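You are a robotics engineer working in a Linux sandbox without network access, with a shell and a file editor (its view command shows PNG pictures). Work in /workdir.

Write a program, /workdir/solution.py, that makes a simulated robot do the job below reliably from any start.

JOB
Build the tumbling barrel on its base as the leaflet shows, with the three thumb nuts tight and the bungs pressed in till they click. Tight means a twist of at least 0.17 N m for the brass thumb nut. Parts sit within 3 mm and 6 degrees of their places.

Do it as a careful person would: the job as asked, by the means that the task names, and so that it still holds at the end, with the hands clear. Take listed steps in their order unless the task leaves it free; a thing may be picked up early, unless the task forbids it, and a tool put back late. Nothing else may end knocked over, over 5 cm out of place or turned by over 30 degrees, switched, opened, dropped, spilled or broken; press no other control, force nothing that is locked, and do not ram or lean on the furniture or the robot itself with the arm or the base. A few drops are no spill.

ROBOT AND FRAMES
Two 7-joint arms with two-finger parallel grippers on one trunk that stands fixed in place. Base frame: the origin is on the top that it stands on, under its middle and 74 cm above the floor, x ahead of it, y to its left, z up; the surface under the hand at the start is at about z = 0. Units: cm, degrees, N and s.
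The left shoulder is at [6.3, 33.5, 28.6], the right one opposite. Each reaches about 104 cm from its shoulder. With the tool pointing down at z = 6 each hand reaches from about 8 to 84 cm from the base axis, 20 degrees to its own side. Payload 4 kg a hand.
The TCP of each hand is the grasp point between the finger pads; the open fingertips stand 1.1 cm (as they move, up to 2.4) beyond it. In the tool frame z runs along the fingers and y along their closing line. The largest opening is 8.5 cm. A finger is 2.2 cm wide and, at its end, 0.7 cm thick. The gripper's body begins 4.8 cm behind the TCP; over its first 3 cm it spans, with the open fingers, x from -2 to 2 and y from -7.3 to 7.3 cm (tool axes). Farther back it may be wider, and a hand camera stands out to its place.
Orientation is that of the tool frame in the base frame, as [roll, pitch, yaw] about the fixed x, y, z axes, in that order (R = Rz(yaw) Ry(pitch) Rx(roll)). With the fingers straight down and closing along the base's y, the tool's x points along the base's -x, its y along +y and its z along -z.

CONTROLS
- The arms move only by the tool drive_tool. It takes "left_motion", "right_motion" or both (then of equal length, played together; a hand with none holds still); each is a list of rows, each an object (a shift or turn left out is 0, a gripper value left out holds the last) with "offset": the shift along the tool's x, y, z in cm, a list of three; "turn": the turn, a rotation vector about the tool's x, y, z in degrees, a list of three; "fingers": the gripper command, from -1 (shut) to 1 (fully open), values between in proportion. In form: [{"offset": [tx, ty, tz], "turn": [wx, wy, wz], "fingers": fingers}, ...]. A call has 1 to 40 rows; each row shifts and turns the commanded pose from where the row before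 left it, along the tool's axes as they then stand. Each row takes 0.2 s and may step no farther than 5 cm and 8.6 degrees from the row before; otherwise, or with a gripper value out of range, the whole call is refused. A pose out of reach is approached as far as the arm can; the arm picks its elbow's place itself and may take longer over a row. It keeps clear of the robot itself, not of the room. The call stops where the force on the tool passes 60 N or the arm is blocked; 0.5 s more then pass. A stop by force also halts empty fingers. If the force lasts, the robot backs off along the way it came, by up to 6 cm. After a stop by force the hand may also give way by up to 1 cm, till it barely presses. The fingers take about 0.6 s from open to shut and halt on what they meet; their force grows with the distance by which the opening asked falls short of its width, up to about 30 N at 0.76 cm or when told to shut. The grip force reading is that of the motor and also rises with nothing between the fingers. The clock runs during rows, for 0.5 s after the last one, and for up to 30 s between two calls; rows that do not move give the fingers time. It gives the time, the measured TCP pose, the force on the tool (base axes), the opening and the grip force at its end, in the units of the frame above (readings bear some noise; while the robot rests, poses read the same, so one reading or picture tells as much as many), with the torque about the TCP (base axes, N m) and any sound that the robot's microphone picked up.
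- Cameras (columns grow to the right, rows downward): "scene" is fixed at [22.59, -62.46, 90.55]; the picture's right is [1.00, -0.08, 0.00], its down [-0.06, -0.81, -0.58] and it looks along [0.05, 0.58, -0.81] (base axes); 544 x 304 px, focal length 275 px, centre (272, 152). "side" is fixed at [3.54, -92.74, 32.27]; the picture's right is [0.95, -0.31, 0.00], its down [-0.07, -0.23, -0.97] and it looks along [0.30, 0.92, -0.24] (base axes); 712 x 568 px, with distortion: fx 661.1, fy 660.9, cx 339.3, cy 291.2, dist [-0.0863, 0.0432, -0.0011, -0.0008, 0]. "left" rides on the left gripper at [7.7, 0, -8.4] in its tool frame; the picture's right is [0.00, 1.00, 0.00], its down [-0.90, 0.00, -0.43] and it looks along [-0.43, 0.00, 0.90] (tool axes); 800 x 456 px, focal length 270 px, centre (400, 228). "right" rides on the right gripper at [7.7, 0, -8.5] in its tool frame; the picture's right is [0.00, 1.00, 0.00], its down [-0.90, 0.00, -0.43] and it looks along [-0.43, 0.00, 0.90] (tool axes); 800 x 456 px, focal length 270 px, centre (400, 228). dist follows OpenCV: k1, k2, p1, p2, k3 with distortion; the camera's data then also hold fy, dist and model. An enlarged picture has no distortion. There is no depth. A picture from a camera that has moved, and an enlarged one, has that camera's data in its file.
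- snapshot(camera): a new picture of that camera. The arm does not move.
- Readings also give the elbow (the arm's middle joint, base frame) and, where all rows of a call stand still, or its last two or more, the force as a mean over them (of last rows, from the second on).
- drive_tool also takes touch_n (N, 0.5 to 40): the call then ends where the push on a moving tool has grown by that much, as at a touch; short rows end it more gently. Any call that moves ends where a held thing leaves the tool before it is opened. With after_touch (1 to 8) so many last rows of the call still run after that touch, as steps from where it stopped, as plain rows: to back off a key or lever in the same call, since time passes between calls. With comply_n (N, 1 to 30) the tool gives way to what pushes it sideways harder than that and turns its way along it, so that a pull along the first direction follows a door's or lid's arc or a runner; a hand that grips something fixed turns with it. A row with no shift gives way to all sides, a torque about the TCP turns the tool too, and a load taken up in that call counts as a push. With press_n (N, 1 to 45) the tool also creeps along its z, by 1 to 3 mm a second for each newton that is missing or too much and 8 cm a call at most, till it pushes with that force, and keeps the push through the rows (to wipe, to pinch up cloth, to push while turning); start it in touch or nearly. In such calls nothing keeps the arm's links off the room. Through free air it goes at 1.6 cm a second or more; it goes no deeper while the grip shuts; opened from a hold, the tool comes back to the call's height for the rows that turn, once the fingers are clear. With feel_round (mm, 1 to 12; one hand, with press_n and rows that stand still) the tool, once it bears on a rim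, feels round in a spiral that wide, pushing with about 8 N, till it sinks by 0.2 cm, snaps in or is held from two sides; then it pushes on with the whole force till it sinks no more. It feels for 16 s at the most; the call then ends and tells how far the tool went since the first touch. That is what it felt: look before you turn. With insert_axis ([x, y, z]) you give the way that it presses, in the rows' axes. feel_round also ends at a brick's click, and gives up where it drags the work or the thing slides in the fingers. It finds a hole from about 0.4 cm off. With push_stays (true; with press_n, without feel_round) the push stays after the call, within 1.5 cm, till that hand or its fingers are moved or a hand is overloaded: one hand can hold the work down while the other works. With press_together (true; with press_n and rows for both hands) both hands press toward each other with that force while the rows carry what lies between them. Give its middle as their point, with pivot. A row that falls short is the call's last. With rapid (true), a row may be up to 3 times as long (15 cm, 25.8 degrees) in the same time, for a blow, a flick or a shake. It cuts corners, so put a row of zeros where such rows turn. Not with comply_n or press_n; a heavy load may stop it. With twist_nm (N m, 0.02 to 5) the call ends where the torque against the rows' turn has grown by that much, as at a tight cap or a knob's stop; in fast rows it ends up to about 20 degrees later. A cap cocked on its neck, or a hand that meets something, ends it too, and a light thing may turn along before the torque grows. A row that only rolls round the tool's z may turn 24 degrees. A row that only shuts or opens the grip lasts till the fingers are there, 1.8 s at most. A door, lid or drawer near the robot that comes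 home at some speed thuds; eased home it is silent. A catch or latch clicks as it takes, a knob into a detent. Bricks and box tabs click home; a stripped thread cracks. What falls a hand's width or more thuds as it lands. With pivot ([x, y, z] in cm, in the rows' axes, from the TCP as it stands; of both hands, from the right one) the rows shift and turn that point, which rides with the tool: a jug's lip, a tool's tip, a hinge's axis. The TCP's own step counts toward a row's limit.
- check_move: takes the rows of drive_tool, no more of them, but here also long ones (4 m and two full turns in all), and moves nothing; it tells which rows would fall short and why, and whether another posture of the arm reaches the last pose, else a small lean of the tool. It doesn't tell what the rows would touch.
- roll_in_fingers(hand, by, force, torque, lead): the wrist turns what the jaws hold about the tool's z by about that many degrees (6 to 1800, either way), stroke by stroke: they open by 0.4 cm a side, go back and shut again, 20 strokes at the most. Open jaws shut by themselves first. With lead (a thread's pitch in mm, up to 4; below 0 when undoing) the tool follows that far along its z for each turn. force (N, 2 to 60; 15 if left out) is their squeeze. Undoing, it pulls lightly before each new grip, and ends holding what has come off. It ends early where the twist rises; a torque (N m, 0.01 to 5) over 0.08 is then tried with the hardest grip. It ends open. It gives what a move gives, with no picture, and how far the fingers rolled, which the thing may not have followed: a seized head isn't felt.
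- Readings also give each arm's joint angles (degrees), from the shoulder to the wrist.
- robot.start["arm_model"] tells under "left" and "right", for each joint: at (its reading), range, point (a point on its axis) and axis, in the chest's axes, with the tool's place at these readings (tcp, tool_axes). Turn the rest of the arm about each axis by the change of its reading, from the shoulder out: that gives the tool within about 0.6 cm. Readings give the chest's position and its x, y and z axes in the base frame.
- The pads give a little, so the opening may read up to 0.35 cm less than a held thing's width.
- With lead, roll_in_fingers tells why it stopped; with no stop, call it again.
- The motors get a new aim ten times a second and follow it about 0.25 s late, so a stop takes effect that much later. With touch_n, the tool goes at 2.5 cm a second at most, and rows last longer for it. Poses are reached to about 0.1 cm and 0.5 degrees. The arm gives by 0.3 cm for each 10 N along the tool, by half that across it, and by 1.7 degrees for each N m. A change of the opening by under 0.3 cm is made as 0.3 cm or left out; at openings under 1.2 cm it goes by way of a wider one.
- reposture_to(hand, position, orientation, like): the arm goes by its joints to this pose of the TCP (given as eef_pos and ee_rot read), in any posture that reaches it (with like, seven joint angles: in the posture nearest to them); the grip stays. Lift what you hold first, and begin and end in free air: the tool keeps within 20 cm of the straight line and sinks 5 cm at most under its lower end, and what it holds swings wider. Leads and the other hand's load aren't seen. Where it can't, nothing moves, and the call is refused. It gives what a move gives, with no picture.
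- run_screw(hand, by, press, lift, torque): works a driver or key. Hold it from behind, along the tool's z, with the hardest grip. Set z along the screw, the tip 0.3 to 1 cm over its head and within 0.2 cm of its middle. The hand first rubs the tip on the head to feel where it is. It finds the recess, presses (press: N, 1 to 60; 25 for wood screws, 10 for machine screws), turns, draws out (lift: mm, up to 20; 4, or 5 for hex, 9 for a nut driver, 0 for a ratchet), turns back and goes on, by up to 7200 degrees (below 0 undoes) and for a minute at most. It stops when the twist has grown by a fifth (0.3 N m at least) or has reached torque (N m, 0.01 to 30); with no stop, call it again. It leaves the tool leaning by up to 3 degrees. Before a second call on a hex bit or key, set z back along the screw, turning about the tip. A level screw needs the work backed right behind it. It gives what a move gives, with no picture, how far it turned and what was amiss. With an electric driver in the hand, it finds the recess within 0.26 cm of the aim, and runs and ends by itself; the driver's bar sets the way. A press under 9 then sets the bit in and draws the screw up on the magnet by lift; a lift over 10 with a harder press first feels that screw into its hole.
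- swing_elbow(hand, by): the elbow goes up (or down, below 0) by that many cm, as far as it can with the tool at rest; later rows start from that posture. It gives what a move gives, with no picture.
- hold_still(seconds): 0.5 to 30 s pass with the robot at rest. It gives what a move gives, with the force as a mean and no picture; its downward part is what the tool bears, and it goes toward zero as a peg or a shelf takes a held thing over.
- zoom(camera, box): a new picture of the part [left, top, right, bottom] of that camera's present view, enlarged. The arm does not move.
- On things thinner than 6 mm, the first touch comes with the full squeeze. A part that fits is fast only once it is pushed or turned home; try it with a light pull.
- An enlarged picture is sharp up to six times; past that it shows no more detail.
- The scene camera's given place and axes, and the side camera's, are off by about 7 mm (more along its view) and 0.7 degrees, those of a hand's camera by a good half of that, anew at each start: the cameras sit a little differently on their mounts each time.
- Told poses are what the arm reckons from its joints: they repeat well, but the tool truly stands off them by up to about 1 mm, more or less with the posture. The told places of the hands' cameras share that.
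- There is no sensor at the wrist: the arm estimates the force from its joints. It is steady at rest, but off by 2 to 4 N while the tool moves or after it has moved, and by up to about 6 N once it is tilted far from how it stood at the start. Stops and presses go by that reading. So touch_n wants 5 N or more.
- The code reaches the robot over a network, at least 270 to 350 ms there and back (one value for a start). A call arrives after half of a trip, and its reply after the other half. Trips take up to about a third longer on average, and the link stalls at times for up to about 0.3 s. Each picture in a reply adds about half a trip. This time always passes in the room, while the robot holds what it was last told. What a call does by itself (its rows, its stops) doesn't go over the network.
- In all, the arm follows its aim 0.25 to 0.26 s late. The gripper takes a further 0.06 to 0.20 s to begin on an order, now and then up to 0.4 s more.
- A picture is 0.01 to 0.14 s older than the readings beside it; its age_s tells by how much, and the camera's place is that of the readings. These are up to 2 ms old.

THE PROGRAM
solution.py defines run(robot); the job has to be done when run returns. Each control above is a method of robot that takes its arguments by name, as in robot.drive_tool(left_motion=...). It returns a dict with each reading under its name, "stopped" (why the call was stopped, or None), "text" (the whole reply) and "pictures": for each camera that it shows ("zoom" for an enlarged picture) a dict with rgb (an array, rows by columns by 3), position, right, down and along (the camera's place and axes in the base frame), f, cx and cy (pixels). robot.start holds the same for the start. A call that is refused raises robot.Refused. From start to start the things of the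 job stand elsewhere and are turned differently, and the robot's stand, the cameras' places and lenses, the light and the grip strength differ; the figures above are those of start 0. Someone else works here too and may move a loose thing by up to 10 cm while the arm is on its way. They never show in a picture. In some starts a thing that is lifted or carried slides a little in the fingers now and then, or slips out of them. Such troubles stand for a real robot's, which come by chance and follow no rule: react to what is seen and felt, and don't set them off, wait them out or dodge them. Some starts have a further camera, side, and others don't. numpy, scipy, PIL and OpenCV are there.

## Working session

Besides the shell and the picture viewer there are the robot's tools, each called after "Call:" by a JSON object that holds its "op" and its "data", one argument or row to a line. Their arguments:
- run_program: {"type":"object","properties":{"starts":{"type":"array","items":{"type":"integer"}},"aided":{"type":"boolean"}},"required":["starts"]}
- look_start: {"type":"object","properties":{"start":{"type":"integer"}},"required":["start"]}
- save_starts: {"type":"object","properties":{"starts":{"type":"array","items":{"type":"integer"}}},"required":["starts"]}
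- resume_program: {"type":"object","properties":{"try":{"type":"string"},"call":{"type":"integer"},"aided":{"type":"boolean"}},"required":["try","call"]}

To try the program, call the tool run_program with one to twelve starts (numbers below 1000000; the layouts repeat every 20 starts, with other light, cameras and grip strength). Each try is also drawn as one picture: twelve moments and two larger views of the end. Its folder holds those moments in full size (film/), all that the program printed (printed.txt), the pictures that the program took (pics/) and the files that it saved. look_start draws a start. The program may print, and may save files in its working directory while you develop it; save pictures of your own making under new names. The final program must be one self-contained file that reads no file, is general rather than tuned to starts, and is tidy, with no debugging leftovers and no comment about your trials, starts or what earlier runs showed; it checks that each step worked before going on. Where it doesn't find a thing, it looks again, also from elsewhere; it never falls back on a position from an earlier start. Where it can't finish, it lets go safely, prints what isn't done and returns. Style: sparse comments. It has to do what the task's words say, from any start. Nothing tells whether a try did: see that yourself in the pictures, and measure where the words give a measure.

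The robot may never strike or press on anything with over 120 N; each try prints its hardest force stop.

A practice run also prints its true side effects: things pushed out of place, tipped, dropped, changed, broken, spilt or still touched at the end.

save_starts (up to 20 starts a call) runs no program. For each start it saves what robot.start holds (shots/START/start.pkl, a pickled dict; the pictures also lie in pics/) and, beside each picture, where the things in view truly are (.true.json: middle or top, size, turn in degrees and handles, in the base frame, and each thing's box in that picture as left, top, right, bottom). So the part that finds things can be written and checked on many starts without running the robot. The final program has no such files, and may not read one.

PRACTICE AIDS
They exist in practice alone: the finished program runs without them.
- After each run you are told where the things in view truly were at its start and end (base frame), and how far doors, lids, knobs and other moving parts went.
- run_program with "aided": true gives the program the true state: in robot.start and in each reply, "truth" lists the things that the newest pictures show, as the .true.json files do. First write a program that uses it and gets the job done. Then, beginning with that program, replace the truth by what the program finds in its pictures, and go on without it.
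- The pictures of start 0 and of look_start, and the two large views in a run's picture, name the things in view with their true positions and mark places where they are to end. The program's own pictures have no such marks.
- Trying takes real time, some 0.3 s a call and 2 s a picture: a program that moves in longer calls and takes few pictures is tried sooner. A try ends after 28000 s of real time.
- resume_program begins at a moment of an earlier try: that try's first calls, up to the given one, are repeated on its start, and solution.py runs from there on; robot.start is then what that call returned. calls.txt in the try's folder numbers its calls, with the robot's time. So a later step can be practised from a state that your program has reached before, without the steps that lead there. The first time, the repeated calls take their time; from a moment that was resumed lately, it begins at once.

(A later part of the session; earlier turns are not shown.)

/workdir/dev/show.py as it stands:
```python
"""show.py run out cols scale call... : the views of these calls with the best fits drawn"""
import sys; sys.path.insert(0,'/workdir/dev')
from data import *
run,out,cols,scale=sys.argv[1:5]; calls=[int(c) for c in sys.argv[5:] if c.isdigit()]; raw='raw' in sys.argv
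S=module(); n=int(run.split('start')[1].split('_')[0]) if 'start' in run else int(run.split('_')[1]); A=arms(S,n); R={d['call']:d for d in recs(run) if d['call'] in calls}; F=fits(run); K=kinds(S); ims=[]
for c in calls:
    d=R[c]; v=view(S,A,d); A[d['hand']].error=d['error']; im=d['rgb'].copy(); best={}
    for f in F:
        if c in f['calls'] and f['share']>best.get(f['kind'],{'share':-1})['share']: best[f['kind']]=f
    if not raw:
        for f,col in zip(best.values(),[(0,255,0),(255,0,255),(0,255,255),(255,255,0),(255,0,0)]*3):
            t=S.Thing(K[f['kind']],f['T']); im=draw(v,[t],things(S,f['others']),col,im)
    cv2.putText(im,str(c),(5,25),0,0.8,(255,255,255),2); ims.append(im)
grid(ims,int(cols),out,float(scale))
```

View /workdir/tmp/a.png

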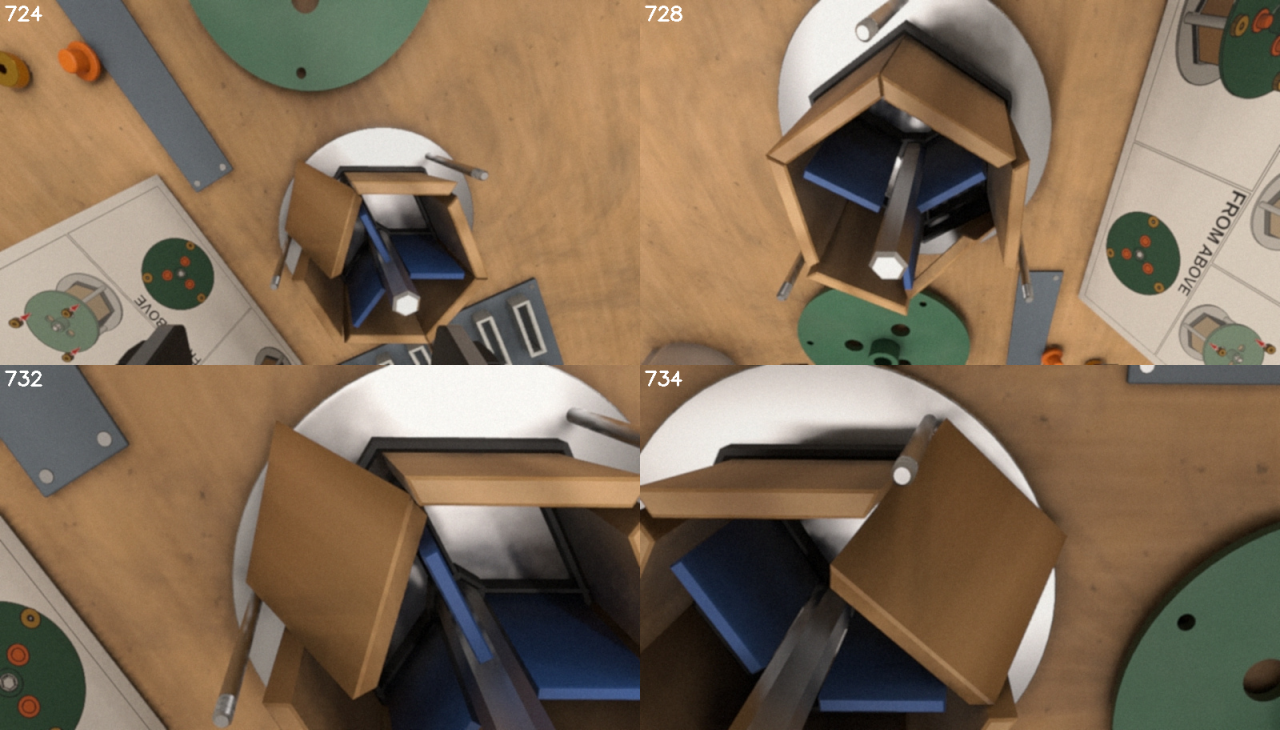

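View /workdir/tmp/b.png

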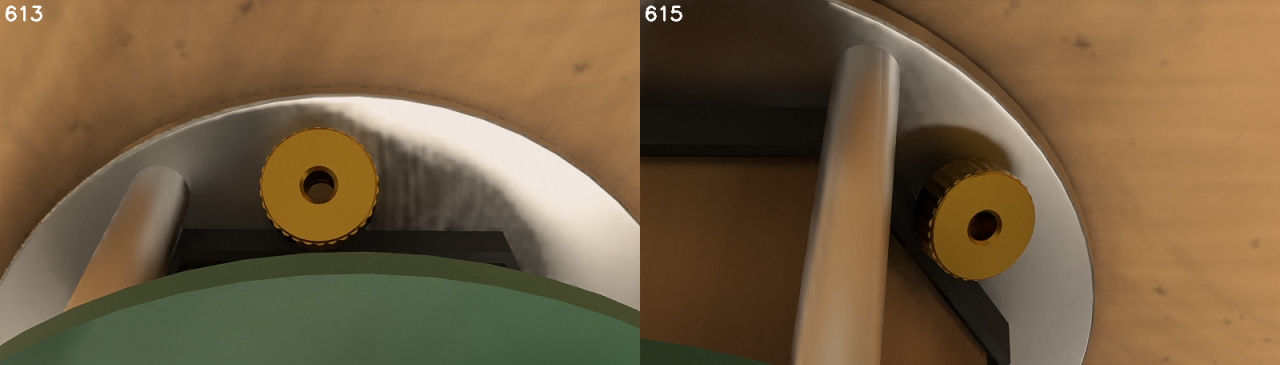

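```bash
cd /workdir; n=$(grep -n "DROPPED nut" runs/044_start211/log.txt | tail -1 | cut -d: -f1); sed -n "$n,$((n+42))p" runs/044_start211/log.txt | cut -c1-200; echo; n=$(grep -n "DROPPED plate" runs/044_start215/log.txt | tail -1 | cut -d: -f1); sed -n "$n,$((n+70))p" runs/044_start215/log.txt | grep -v "^  #" | cut -c1-200; tail -2 runs/044_start215/log.txt | cut -c1-200
```

```text
DROPPED nut row 19 of 30
  #647 1727 r drive 30  [38.33 -8.65 19.45] [179.5  -0.8  74.1] F [-0.2 -0.3 -0.8] op 0.0 q [ 24  21 -17 105   7  55  30]  dropped
!!! insert Setback it slipped out of the fingers
  #648 1729 r drive 3  [38.38 -8.61 21.47] [179.5  -0.8  74.1] F [-3.  -0.9 -1.3] op 0.0 q [ 24  19 -17 102   7  58  31]  
  #649 1730 r drive 1  [38.37 -8.61 21.97] [179.4  -0.8  74.1] F [-2.3 -0.2 -0.5] op 0.0 q [ 23  19 -18 102   6  59  31]  
> search nut [38.35 -8.65  4.  ] cpu 208
  #650 1734 r drive 16  [38.41 -8.67 23.96] [179.8  -0.1 -30.1] F [-0.3 -0.8 -0.1] op 8.51 q [ 39  17   2  99  -1  64 -66]  
> examine nut [ 42.23 -17.95  -0.  ] yaw 0.0 lean 0.0 cpu 208
  #652 1740 r drive 18  [ 42.23 -17.99   9.75] [-179.9    0.2   90. ] F [-1.5 -1.9  0.1] op 8.51 q [ 11  30 -16 113  13  39  55]  
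  #654 1745 r drive 18  [ 42.25 -17.96   9.71] [179.9   0.1 -30.3] F [-2.9 -1.3 -0.2] op 8.51 q [ 34  29  16 114 -12  38 -41]  
    best [653, 655] examine nut 0.34 [0.46 0.34 0.47 0.37 0.47] [ 42.11 -17.99  -0.41] yaw -0.0 lean 0.0 moved [-0.11 -0.04 -0.41] ERR [ 0.81  1.41 -0.46] tilt 0
    best [653, 655] examine nut 0.40 [0.38 0.4  0.38 0.36 0.39 0.38 0.35 0.37] [ 41.96 -17.57   0.02] yaw 1.6 lean 22.8 moved [0.09 0.4  0.04] ERR [ 0.79  1.57 -0.08] tilt 0
  #656 1756 r drive 11  [ 42.27 -21.18   9.18] [180.   19.8 -90.1] F [-1.7 -0.1  0.4] op 8.51 q [ 13  29  15 121 -45  40 -52]  
    best [653, 655, 657] examine nut 0.40 [0.4  0.34 0.39 0.36 0.46] [ 42.48 -17.36  -0.21] yaw 0.8 lean 1.9 moved [ 0.25  0.59 -0.21] ERR [ 1.19  2.06 -0.26] tilt 0
    best [653, 655, 657] examine nut 0.38 [0.36 0.38 0.34 0.36 0.33 0.39 0.38 0.35] [ 41.99 -17.52   0.15] yaw 4.3 lean 29.8 moved [0.14 0.43 0.13] ERR [0.91 1.58 0.01] tilt 0
  #658 1770 r drive 18  [ 47.07 -15.2   15.71] [180.   20.   29.8] F [-2.7 -0.2  0. ] op 8.51 q [24 41  0 78  2 81  5]  
    best [653, 655, 657, 659] examine nut 0.35 [0.4  0.34 0.39 0.35 0.4 ] [ 42.37 -17.67   1.67] yaw 0.0 lean 180.0 moved [0.15 0.28 1.67] ERR [1.07 1.73 0.12] tilt 0
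    best [653, 655, 657, 659] examine nut 0.37 [0.36 0.34 0.37 0.37 0.33 0.35 0.39 0.34] [ 41.73 -17.76   0.14] yaw 1.2 lean 31.6 moved [-0.1   0.19  0.08] ERR [ 0.76  1.42 -0.02] tilt 0
  -> examine False cpu 239
> search nut [36.45  0.    3.96] cpu 239
  #660 1787 r drive 11  [36.52 -0.   23.89] [179.7  -0.1 -29.9] F [-0.7 -0.4  0.2] op 8.51 q [ 55  23  12  91  -5  67 -72]  
  #662 1793 r drive 22  [36.53  0.03 23.89] [-179.9    0.2  119.8] F [-2.6  0.2  0.5] op 8.51 q [ 33  24 -20  90   9  67  64]  
> examine nut [38.26 -9.37 11.6 ] yaw 0.0 lean 0.0 cpu 240
  #664 1798 r drive 22  [38.26 -9.33 21.27] [179.9   0.  -30.2] F [-1.8  0.9  0.2] op 8.51 q [ 45  18  12 103  -4  59 -62]  
  #666 1803 r drive 18  [38.32 -9.31 21.34] [179.9   0.3  89.8] F [-1.9 -0.2  0.2] op 8.51 q [ 27  19 -12 102   5  59  49]  
  #668 1807 r drive 11  [41.02 -7.76 20.71] [179.7  20.2  29.9] F [-1.6 -1.4 -1. ] op 8.51 q [37 36  4 77 -3 86 -3]  
  #670 1812 r drive 18  [35.5  -7.76 20.7 ] [-179.7   20.   150.1] F [-0.9  0.7 -0.3] op 8.51 q [ 39  18 -21 110  32  57  72]  
    best [665, 667, 669, 671] examine nut 0.25 [0.17 0.25 0.24 0.21 0.25] [40.6  -9.59 13.48] yaw -0.0 lean 0.0 moved [ 2.33 -0.22  1.88] 
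    best [665, 667, 669, 671] examine nut 0.33 [0.22 0.24 0.24 0.24 0.24 0.22 0.24 0.24] [39.62 -9.24 13.33] yaw 0.1 lean 47.0 moved [-0.53 -0.41 -0.31] 
  -> examine False cpu 250
> search nut [ 36.45 -24.     3.96] cpu 250
  #672 1829 r drive 30  [ 36.51 -24.    23.99] [179.8  -0.2 -60.1] F [-0.6  0.5 -0.3] op 8.51 q [ 28   6  12 114  -1  61 -75]  
  #674 1835 r drive 22  [ 36.46 -23.95  23.95] [179.9   0.1  89.7] F [-2.9  0.6 -1. ] op 8.51 q [ 15   6  -1 114   0  60  73]  
  #676 1839 r drive 11  [ 42.47 -20.54  22.82] [179.8  20.1  29.9] F [-3.6 -0.6 -1. ] op 8.51 q [30 29 14 86 -2 84 14]  
  #678 1844 r drive 18  [ 30.56 -20.46  22.77] [179.9  20.1 149.8] F [ 0.2  0.1 -0.4] op 8.51 q [ 37  -2 -12 129  25  52  86]  
> search nut [60.45  0.01  3.94] cpu 251
  #680 1850 r drive 22  [60.54  0.06 23.89] [179.7   0.   -0.1] F [-2.2 -1.9  0.2] op 8.51 q [ 36  50  14  41 -11  90 -27]  
  #682 1855 r drive 22  [54.6   3.43 22.6 ] [-179.7   20.2  150.1] F [-0.8 -0.6  0. ] op 8.51 q [ 42  41 -10  66  28  72  93]  
  #684 1858 r drive 7  [47.6   0.07 19.17] [-179.9   40.1 -179.8] F [-0.6  0.5  0.9] op 8.51 q [ 58  26   2 112  65  36  71]  
  #686 1868 r drive 40  [ 54.09 -11.1   19.2 ] [ 179.9   39.8 -120.2] F [-2.3 -0.1  1.6] op 8.51 q [  2  25  -7 114 -64  31 -74]  
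  #687 1868 r drive 1  [ 54.09 -11.08  19.27] [ 180.    39.8 -120. ] F [-1.9 -0.5  1.4] op 8.51 q [  2  25  -7 114 -64  31 -74]  
> search nut [ 60.45 -23.99   3.93] cpu 251
  #689 1874 r drive 22  [ 60.47 -23.98  23.9 ] [179.8   0.5  30. ] F [-1.8 -1.1  0.1] op 8.51 q [  4  37 -12  67   7  77  16]  

DROPPED plate row 9 of 12
!!! insert Setback it slipped out of the fingers
> search plate [36.46 -9.99  4.  ] cpu 340
> search plate [ 36.5  -10.05   3.97] cpu 340
> search plate [36.51 11.95  3.96] cpu 341
> search plate [ 12.5  -10.03   4.01] cpu 342
> search plate [ 60.5  -10.06   3.93] cpu 342
> search plate [ 36.48 -34.05   3.98] cpu 343
> examine plate [ 34.61 -38.08   0.  ] yaw 0.0 lean 0.0 cpu 343
    best [860, 862] examine plate 0.17 [0.15 0.16 0.17 0.17 0.15 0.16 0.12] [ 34.22 -39.01   0.01] yaw 29.7 lean 0.1 moved [-0.39 -0.93  0.01] 
    best [860, 862] examine plate 0.00 []
    best [860, 862, 864] examine plate 0.17 [0.15 0.16 0.17 0.17 0.15 0.12 0.12] [ 34.02 -38.89   0.04] yaw 31.8 lean 0.1 moved [-0.6  -0.81  0.04] 
    best [860, 862, 864] examine plate 0.62 [0.62 0.52 0.54 0.62 0.53 0.54 0.58 0.46] [ 34.16 -38.9    3.8 ] yaw -85.7 lean 179.8 moved [ 0.   -0.04  0.03] 
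  -> examine True cpu 351
> restage plate [ 34.16 -38.9    3.8 ] yaw -85.7 lean 179.8 [36.44 -9.98 10.  ] yaw 0.1 lean 0.0 cpu 352
  -> restage False cpu 353
> examine plate [ 34.16 -38.9    3.8 ] yaw -85.7 lean 179.8 cpu 353
    best [867, 869] examine plate 0.66 [0.66 0.14 0.17 0.18 0.14 0.15 0.11] [ 34.12 -38.89   3.78] yaw -88.6 lean 179.5 moved [-0.05  0.01 -0.03] 
  -> examine True cpu 354
> restage plate [ 34.12 -38.89   3.78] yaw -88.6 lean 179.5 [36.44 -9.98 10.  ] yaw 0.1 lean 0.0 cpu 354
  -> restage False cpu 355
> shove plate [ 34.12 -38.89   3.78] yaw -88.6 lean 179.5 cpu 357
> approach plate [ 34.12 -38.89   3.78] yaw -88.6 lean 179.5 right  cpu 357
  -> shove True cpu 357
> examine plate [ 29.32 -47.68   3.78] yaw -88.6 lean 179.5 cpu 357
    best [880, 882] examine plate 0.63 [0.63 0.12 0.15 0.18 0.12 0.12 0.13] [ 29.55 -47.75   3.79] yaw -86.5 lean 179.5 moved [ 0.23 -0.07  0.01] 
  -> examine True cpu 359
> restage plate [ 29.55 -47.75   3.79] yaw -86.5 lean 179.5 [36.44 -9.98 10.  ] yaw 0.1 lean 0.0 cpu 359
  -> restage False cpu 359
> shove plate [ 29.55 -47.75   3.79] yaw -86.5 lean 179.5 cpu 360
> approach plate [ 29.55 -47.75   3.79] yaw -86.5 lean 179.5 right  cpu 360
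GAVE UP plate a plate could not be mounted []
  #1115 2908 r drive 9  [ 31.24 -69.07  35.56] [179.8   0.1 -55.2] F [-2.4  0.1  1.7] op 0.0 q [-54  18   2  76   0  86   0]  
```

```bash
cd /workdir; n=$(grep -n "DROPPED nut" runs/044_start211/log.txt | tail -1 | cut -d: -f1); sed -n "$((n+42)),$((n+135))p" runs/044_start211/log.txt | grep -v "^  #.*op 8.5"| cut -c1-220;  python3 dev/show.py 044_start211 a.png 2 0.8 653 655 665 667 raw
```

```text
> examine nut [ 41.51 -17.93  -0.  ] yaw 0.0 lean 0.0 cpu 252
    best [698, 700] examine nut 0.32 [0.32 0.36 0.47 0.36 0.49] [ 42.11 -17.86  -0.34] yaw 0.4 lean 0.8 moved [ 0.6   0.08 -0.34] ERR [ 0.8   1.54 -0.39] tilt 0
    best [698, 700] examine nut 0.38 [0.41 0.37 0.36 0.36 0.38 0.37 0.36 0.37] [ 41.71 -18.55   0.16] yaw -2.2 lean 26.7 moved [-0.19 -0.58  0.25] ERR [0.66 1.08 0.03] tilt 0
    best [698, 700, 702] examine nut 0.43 [0.33 0.35 0.36 0.43 0.44] [ 42.4  -17.65   2.03] yaw 0.0 lean 180.0 moved [0.9  0.29 2.03] ERR [1.1  1.75 0.48] tilt 0
    best [698, 700, 702] examine nut 0.40 [0.4  0.36 0.35 0.35 0.39 0.36 0.41 0.35] [ 42.03 -17.7    0.03] yaw 5.1 lean 24.1 moved [0.17 0.23 0.03] ERR [ 0.92  1.46 -0.09] tilt 0
    best [698, 700, 702, 704] examine nut 0.37 [0.31 0.31 0.36 0.37 0.4 ] [ 42.4  -17.68   1.68] yaw 0.0 lean 180.0 moved [0.9  0.25 1.68] ERR [1.1  1.72 0.13] tilt 0
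    best [698, 700, 702, 704] examine nut 0.38 [0.37 0.36 0.36 0.33 0.4  0.34 0.37 0.37] [ 42.47 -18.07   0.15] yaw 5.4 lean 32.3 moved [ 0.63 -0.13  0.11] ERR [ 0.8   1.46 -0.02] tilt 0
  -> examine False cpu 276
> search nut [12.45 -0.    3.99] cpu 276
> search nut [ 12.45 -24.     3.99] cpu 276
> examine nut [ 42.01 -18.2   -0.  ] yaw 0.0 lean 0.0 cpu 277
    best [720, 722] examine nut 0.35 [0.35 0.3  0.44 0.32 0.48] [ 42.44 -18.15   0.01] yaw 0.4 lean 0.9 moved [0.43 0.04 0.01] ERR [ 1.15  1.25 -0.04] tilt 0
    best [720, 722] examine nut 0.43 [0.44 0.38 0.42 0.34 0.36 0.34 0.39 0.38] [ 41.72 -18.     0.03] yaw -0.1 lean 20.1 moved [-0.17 -0.08  0.04] ERR [ 0.19  1.49 -0.06] tilt 0
    best [720, 722, 724] examine nut 0.40 [0.38 0.37 0.42 0.4  0.43] [ 42.43 -17.62   2.  ] yaw 0.0 lean 180.0 moved [0.42 0.58 2.  ] ERR [1.13 1.78 0.45] tilt 0
    best [720, 722, 724] examine nut 0.39 [0.39 0.36 0.39 0.39 0.33 0.34 0.39 0.41] [ 41.58 -17.88   0.13] yaw 1.1 lean 32.7 moved [-0.28  0.02  0.11] ERR [ 0.66  1.39 -0.04] tilt 0
    best [720, 722, 724, 726] examine nut 0.40 [0.37 0.4  0.39 0.33 0.41] [ 42.33 -18.12  -0.01] yaw -0.0 lean 0.0 moved [ 0.32  0.08 -0.01] ERR [ 1.03  1.28 -0.06] tilt 0
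    best [720, 722, 724, 726] examine nut 0.37 [0.37 0.36 0.34 0.35 0.36 0.34 0.37 0.31] [ 41.94 -17.65   0.1 ] yaw 6.1 lean 25.6 moved [0.1  0.28 0.03] ERR [ 0.87  1.52 -0.02] tilt 0
  -> examine False cpu 300
> search nut [36.44 22.    3.97] cpu 300
> search nut [60.44 22.01  3.94] cpu 301
> search nut [ 36.46 -48.     3.96] cpu 302
> examine nut [ 41.23 -19.53  -0.  ] yaw 0.0 lean 0.0 cpu 302
    best [754, 756] examine nut 0.78 [0.78 0.37 0.4  0.35 0.45] [ 41.32 -19.35  -0.05] yaw -0.9 lean 1.7 moved [ 0.09  0.18 -0.05] ERR [ 0.01  0.03 -0.1 ] tilt 0
  -> examine True cpu 304
> take nut [ 41.32 -19.35  -0.05] yaw -105.4 lean 1.7 right [-0.    0.    2.93] yaw 60.0 lean 180.0   cpu 304
  #758 2104 r drive 4  [ 41.25 -19.47   6.51] [-178.4    0.8  -45.5] F [-0.9 -1.   1.2] op 3.95 q [ 18  31  -2 119   0  29 -65]  
    best [759] take nut 0.75 [0.75 0.74] [ 41.34 -19.33  -0.05] yaw -105.4 lean 1.7 moved [0.02 0.02 0.  ] ERR [ 0.04  0.05 -0.1 ] tilt 0
  #760 2107 r drive 9 {'touch_n': 10} [ 41.47 -19.37   3.65] [-178.2    0.9  -45.2] F [-1.6 -1.4  4.5] op 3.95 q [ 18  35  -2 120   0  24 -65] ['stopped in row 9 (right hand): the force on the tool changed by as much as 
    best [761] take nut 0.73 [0.73 0.75] [ 41.34 -19.36  -0.05] yaw -105.4 lean 1.7 moved [-0.   -0.03 -0.  ] ERR [ 0.03  0.02 -0.1 ] tilt 0
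!!! take Setback the fingers met something
  #762 2109 r drive 2  [ 41.35 -19.43   5.56] [-178.2    0.8  -45.2] F [-0.7  0.  -1.4] op 3.95 q [ 18  32  -2 120   0  27 -65]  
  #763 2111 r drive 4  [ 41.33 -19.45  21.98] [-178.4    0.7  -45.2] F [ 0.6 -0.7 -0.3] op 3.95 q [ 18  14  -2 107  -1  57 -65]  
> examine nut [ 41.34 -19.36  -0.05] yaw -105.4 lean 1.7 cpu 304
  #764 2116 r drive 20  [ 41.32 -19.37   9.68] [179.9  -0.1  90. ] F [-1.3  0.3  0.8] op 8.48 q [  0  31 -29 116  23  39  46]  
  #766 2121 r drive 18  [ 41.35 -19.38   9.65] [-179.8   -0.2  -30.2] F [-1.  -1.4  0.4] op 8.48 q [ 24  27   5 117  -4  36 -47]  
    best [765, 767] examine nut 0.76 [0.76 0.39 0.42 0.36 0.45] [ 41.33 -19.34  -0.08] yaw -105.2 lean 2.0 moved [-0.01  0.02 -0.03] ERR [ 0.02  0.04 -0.13] tilt 0
  -> examine True cpu 305
> take nut [ 41.33 -19.34  -0.08] yaw -122.2 lean 2.0 right [ 0.   -0.    2.93] yaw -105.0 lean 180.0   cpu 306
  #769 2129 r drive 23  [ 41.24 -19.46   6.26] [178.1  -0.4 132.9] F [0.3 1.2 0.4] op 4.03 q [ -8  38 -39 119  40  35  74]  
    best [770] take nut 0.70 [0.7  0.76] [ 41.33 -19.34  -0.07] yaw -122.1 lean 1.9 moved [-0.01  0.01  0.  ] ERR [ 0.01  0.04 -0.12] tilt 0
  #771 2132 r drive 8 {'touch_n': 10} [ 41.36 -19.34   3.62] [177.8  -0.5 132.9] F [-2.2 -1.7  3.1] op 4.03 q [ -5  41 -35 120  44  30  70] ['stopped in row 8 (right hand): the force on the tool changed by as much as was
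    best [772] take nut 0.70 [0.7  0.77] [ 41.34 -19.36  -0.07] yaw -122.2 lean 1.9 moved [ 0.02 -0.02  0.  ] ERR [ 0.03  0.02 -0.12] tilt 0
!!! take Setback the fingers met something
  #773 2134 r drive 3  [ 41.28 -19.42   5.6 ] [177.9  -0.5 132.8] F [-1.1 -1.2 -1. ] op 4.03 q [ -7  38 -38 119  41  34  73]  
  #774 2136 r drive 4  [ 41.19 -19.45  21.93] [177.9  -0.4 132.9] F [-0.3 -1.3 -1.7] op 4.03 q [-22  23 -56 107  21  60  90]  
  #775 2137 r drive 2  [ 41.23 -19.41  26.95] [177.9  -0.5 132.9] F [-0.2 -0.4 -1. ] op 4.03 q [-25  20 -59 101  17  68  94]  
  #776 2141 r repos 0  [ 41.3  -19.42  26.95] [178.1  -0.7 132.8] F [-1.3 -0.4  0. ] op 4.03 q [ 18  11  -2 102  -1  66 113]  
> examine nut [ 41.34 -19.36  -0.07] yaw -122.2 lean 1.9 cpu 306
  #777 2144 r drive 8  [ 41.33 -19.36   9.7 ] [-179.9   -0.1   89.8] F [-1.2 -1.  -1.1] op 8.48 q [ 26  27   7 117  -6  37  75]  
  #779 2149 r drive 18  [ 41.35 -19.31   9.74] [180.    0.1 -30. ] F [ 0.6  0.6 -0.4] op 8.48 q [ 50  31  40 117 -30  42 -21]  
    best [778, 780] examine nut 0.76 [0.76 0.38 0.42 0.34 0.45] [ 41.32 -19.33  -0.06] yaw -122.0 lean 2.1 moved [-0.02  0.03  0.01] ERR [ 0.02  0.04 -0.11] tilt 0
  -> examine True cpu 308
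> take nut [ 41.32 -19.33  -0.06] yaw -106.2 lean 2.1 right [-0.    0.    2.93] yaw 75.0 lean 180.0   cpu 308
  #782 2152 r drive 3  [ 41.26 -19.46   6.39] [-177.9    0.6  -31.2] F [-0.9 -0.2 -0.7] op 4.0 q [ 44  34  34 120 -37  35 -14]  
    best [783] take nut 0.70 [0.7  0.72] [ 41.32 -19.35  -0.06] yaw -106.2 lean 2.1 moved [ 0.   -0.02  0.  ] ERR [ 0.02  0.03 -0.11] tilt 0
  #784 2156 r drive 9 {'touch_n': 10} [ 41.37 -19.39   3.63] [-177.7    0.3  -31. ] F [-1.  -1.7  2.9] op 4.0 q [ 42  37  31 122 -42  30 -10] ['stopped in row 9 (right hand): the force on the tool changed by as much as w
    best [785] take nut 0.70 [0.7  0.72] [ 41.3  -19.36  -0.06] yaw -106.2 lean 2.1 moved [-0.02 -0.02 -0.  ] ERR [-0.01  0.01 -0.11] tilt 0
!!! take Setback the fingers met something
```

View /workdir/tmp/a.png

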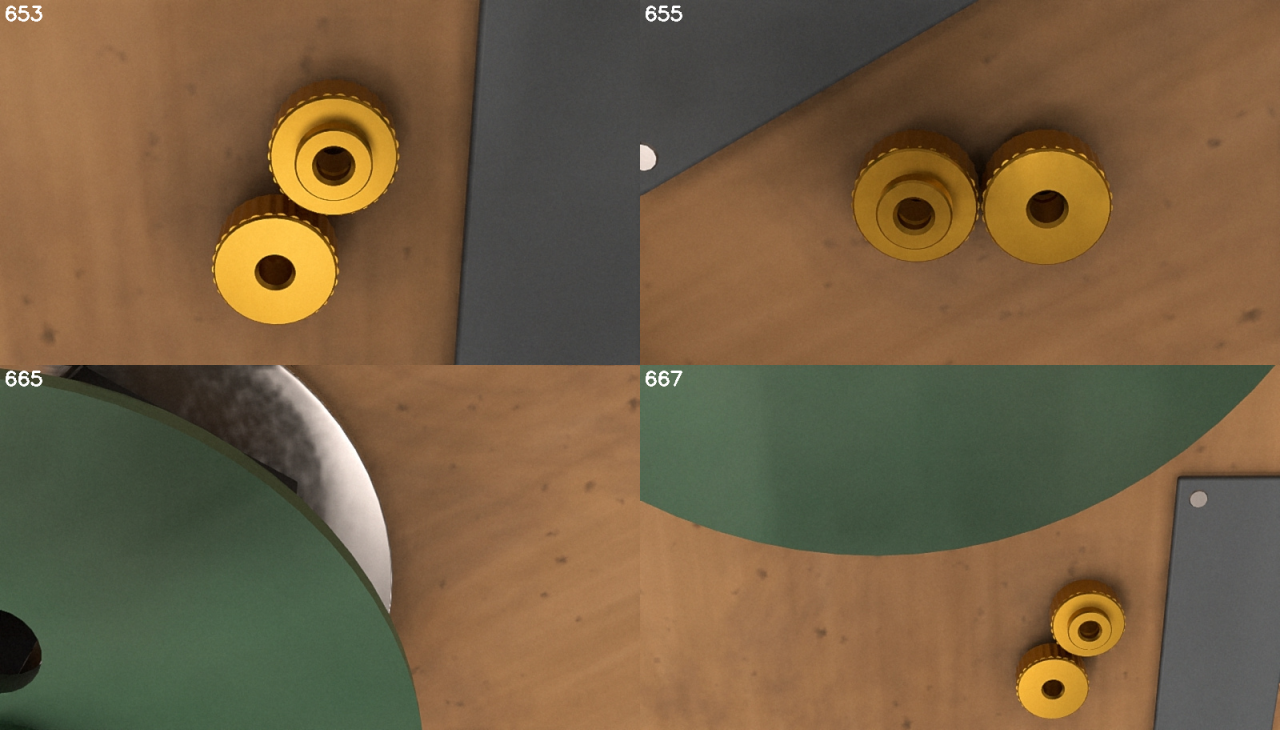

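```bash
cd /workdir; ls runs | sed 's/_start.*//' | sort | uniq -c | tail -22 | tr '\n' ' '; echo; for r in runs/02[5-9]_* runs/03[0-4]_* runs/04[24]_*; do n=$(grep -c "slipped" $r/printed.txt); g=$(grep "GAVE UP\|Stopped" $r/printed.txt | head -3 | tr '\n' ';' | cut -c1-150); [ "$n" != 0 ] && echo "$r $n $(grep slipped $r/printed.txt | cut -d: -f1 | sort | uniq -c | tr -s ' ' | tr '\n' ' ') | $g"; done
```

```text
      1 036       4 037       3 038       4 039       4 040       3 041      10 042       1 043       6 044       1 mock_0       1 mock_1       1 mock_10       1 mock_11       1 mock_13       1 mock_14       1 mock_16       1 mock_2       1 mock_3       1 mock_4       1 mock_5       1 mock_7       1 mock_9 
runs/030_start60 1  1 bung  | 
runs/030_start72 2  2 stave  | Stopped: no stave is within reach. Not mounted: stave, tube, tube, tube, plate, nut, nut, nut, bung, bung, bung.;
runs/030_start76 1  1 vane  | Stopped: a plate could not be mounted. Not mounted: plate, nut, nut, nut, bung, bung, bung.;
runs/032_start80 6  1 axle  1 plate  1 stave  1 tube  2 vane  | Stopped: no plate is to be found. Not mounted: plate, nut, nut, nut, bung, bung, bung.;
runs/032_start83 1  1 vane  | Stopped: no vane is within reach. Not mounted: vane, stave, stave, stave, stave, stave, stave, tube, tube, tube, plate, nut, nut, nut, bung, bung, bun
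runs/032_start85 1  1 vane  | Stopped: a vane could not be mounted. Not mounted: vane, stave, stave, stave, stave, stave, stave, tube, tube, tube, plate, nut, nut, nut, bung, bung,
runs/032_start86 4  1 bung  1 plate  1 stave  1 tube  | Stopped: no bung is within reach. Not mounted: bung.;
runs/032_start87 2  1 axle  1 vane  | Stopped: a vane could not be mounted. Not mounted: vane, stave, stave, stave, stave, stave, stave, tube, tube, tube, plate, nut, nut, nut, bung, bung,
runs/032_start88 4  1 axle  1 stave  2 vane  | Stopped: no stave is within reach. Not mounted: stave, tube, tube, tube, plate, nut, nut, nut, bung, bung, bung.;
runs/034_start120 18  1 axle  1 bung  12 nut  1 plate  2 stave  1 tube  | GAVE UP stave no stave is within reach;GAVE UP nut a nut could not be mounted;
runs/034_start121 5  2 bung  1 nut  1 plate  1 stave  | 
runs/034_start123 5  1 axle  1 bung  2 stave  1 tube  | GAVE UP stave no stave is within reach;GAVE UP stave no stave is within reach;GAVE UP tube no tube is within reach;
runs/034_start125 8  2 bung  1 plate  2 stave  1 tube  2 vane  | GAVE UP tube no tube is to be found;GAVE UP bung a bung could not be mounted;GAVE UP bung a bung could not be mounted;
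runs/034_start127 2  2 stave  | 
runs/034_start129 4  1 nut  1 stave  1 tube  1 vane  | GAVE UP tube no tube is to be found;
runs/034_start132 10  1 nut  2 plate  4 stave  2 tube  1 vane  | GAVE UP vane a vane could not be mounted;GAVE UP vane no vane is within reach;GAVE UP stave a stave could not be mounted;
runs/034_start136 3  1 axle  1 stave  1 vane  | GAVE UP nut a nut could not be mounted;GAVE UP nut a nut could not be mounted;GAVE UP nut a nut could not be mounted;
runs/042_start202 1  1 stave  | 
runs/042_start203 3  1 plate  1 stave  1 vane  | 
runs/042_start205 2  2 vane  | Stopped: a vane could not be mounted.;
runs/042_start206 1  1 nut  | 
runs/044_start210 6  2 axle  3 stave  1 vane  | GAVE UP stave no stave is within reach;Stopped: no stave is within reach.;
runs/044_start211 7  1 axle  1 nut  1 stave  3 tube  1 vane  | GAVE UP nut a nut could not be mounted;Stopped: a nut could not be mounted.;
runs/044_start212 3  1 stave  2 vane  | GAVE UP stave no stave is within reach;Stopped: no stave is within reach.;
runs/044_start213 7  1 axle  1 nut  1 plate  1 stave  1 tube  2 vane  | 
runs/044_start214 7  1 axle  2 nut  1 plate  3 stave  | GAVE UP nut no nut is within reach;Stopped: no nut is within reach.;
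runs/044_start215 11  1 axle  1 plate  7 stave  1 tube  1 vane  | GAVE UP plate a plate could not be mounted;Stopped: a plate could not be mounted.;
```

```bash
cd /workdir; cat dev/q3.py; cat dev/q4.py
```

```text
"""q3.py run call x y: why a part has no pinch"""
import sys,time,re,collections; sys.path.insert(0,'/workdir/dev')
from data import *
S=module(); K=kinds(S)
def state(run,call,xy):
    n=int(run.split('start')[1]); J=job_at(S,n,some(run,[call])[call])
    return J,min(J.loose,key=lambda t:S.norm(t.at()[:2]-xy))
if __name__=='__main__':
    J,part=state(sys.argv[1],int(sys.argv[2]),np.array(sys.argv[3:5],float)); kind=part.kind
    print(kind.name,part.at()-J.base.T[:3,3],'z axis',part.T[:3,2],'y axis',part.T[:3,1]); rows=[]
    for (cost,F,width,give,rest),arm,station in S.product(J.pinches(part),J.able,kind.stations):
        F=part.T@S.shift(z=station)@F
        for depth in (1.2,.8,.55,.33,.18,0):
            T=S.shift(z=abs(F[2,2])+0.8*abs(F[2,0])-depth)@F@S.shift(z=1-S.tip(width)); opening=min(round(width+1.1+max(depth,0.8)*give/22,1),S.WIDE)
            pts=S.apply(T,S.hand_points(opening))
            if pts[:,2].min()<0.03 or arm.strain(T)==np.inf: continue
            d=sorted((round(t.distance(pts),2),t.kind.name) for t in J.things)
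            rows.append((d[0][0],arm.name,width,'pitch %.0f'%(180-S.lean(T)),'st %.1f'%station,depth,[(float(a),b) for a,b in d[:3]]))
    for r in sorted(rows,key=lambda r:-r[0])[:6]: print(*r[1:])
    print(len(rows))
"""q4.py run call x y: regrip plan for the part near x y"""
import sys,time; sys.path.insert(0,'/workdir/dev')
from q3 import *
J,part=state(sys.argv[1],int(sys.argv[2]),np.array(sys.argv[3:5],float)); kind=part.kind
place=[p for k,ps in S.STEPS if k is kind for p in ps if not J.filled(k,p)][0]; goal=J.base.T@place
t=time.time(); spots=J.spots(part,goal); print(kind.name,part.at(),'lean',S.lean(part.T),'spots',len(spots),time.time()-t)
plan=J.regrip(part,spots); print(time.time()-t)
if plan:
    arm,G,w,op=plan; T=part.T@G; print(arm.name,T[:3,3],'pitch',180-S.lean(T),w,op)
    for c,r in sorted(kind.rests(kind.righted(G,w)),key=lambda r:r[0]):
        print('rest %.1f'%c,'lean',round(S.lean(r)),'pitch',round(180-S.lean(r@G)),[round(c,1) for c,_ in S.islice(J.landings(arm,part,G,w,r,spots),3)])
```

```bash
cd /workdir; python3 dev/q3.py 044_start210 735 40 -10;  python3 dev/q3.py 044_start212 493 39 17; python3 dev/show.py 044_start212 a.png 2 0.8 490 492 raw
```

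```text
stave [ 3.33 -5.56  5.35] z axis [-0.33  0.32  0.89] y axis [ 0.66 -0.6   0.46]
right 0.8 pitch 14 st 8.7 0.55 [(-0.16, 'vane'), (0.49, 'stave'), (0.57, 'axle')]
right 0.8 pitch 14 st 8.7 0.33 [(-0.16, 'vane'), (0.49, 'stave'), (0.57, 'axle')]
right 0.8 pitch 14 st 8.7 0.18 [(-0.16, 'vane'), (0.49, 'stave'), (0.57, 'axle')]
right 0.8 pitch 14 st 8.7 0 [(-0.16, 'vane'), (0.49, 'stave'), (0.57, 'axle')]
left 0.8 pitch 14 st 8.7 0.55 [(-0.16, 'vane'), (0.49, 'stave'), (0.57, 'axle')]
left 0.8 pitch 14 st 8.7 0.33 [(-0.16, 'vane'), (0.49, 'stave'), (0.57, 'axle')]
5400
stave [ 2.61 27.15  1.79] z axis [-0.1   0.99  0.02] y axis [-0.26 -0.01 -0.97]
right 6.7 pitch 48 st 8.7 0 [(0.1, 'rack'), (0.32, 'stave'), (1.24, 'tube')]
left 6.7 pitch 48 st 8.7 0 [(0.1, 'rack'), (0.32, 'stave'), (1.24, 'tube')]
right 6.7 pitch 48 st 8.7 0 [(0.1, 'rack'), (0.32, 'stave'), (1.24, 'tube')]
left 6.7 pitch 48 st 8.7 0 [(0.1, 'rack'), (0.32, 'stave'), (1.24, 'tube')]
right 6.7 pitch 48 st 8.7 0 [(0.1, 'rack'), (0.32, 'stave'), (1.24, 'tube')]
left 6.7 pitch 48 st 8.7 0 [(0.1, 'rack'), (0.32, 'stave'), (1.24, 'tube')]
786
```

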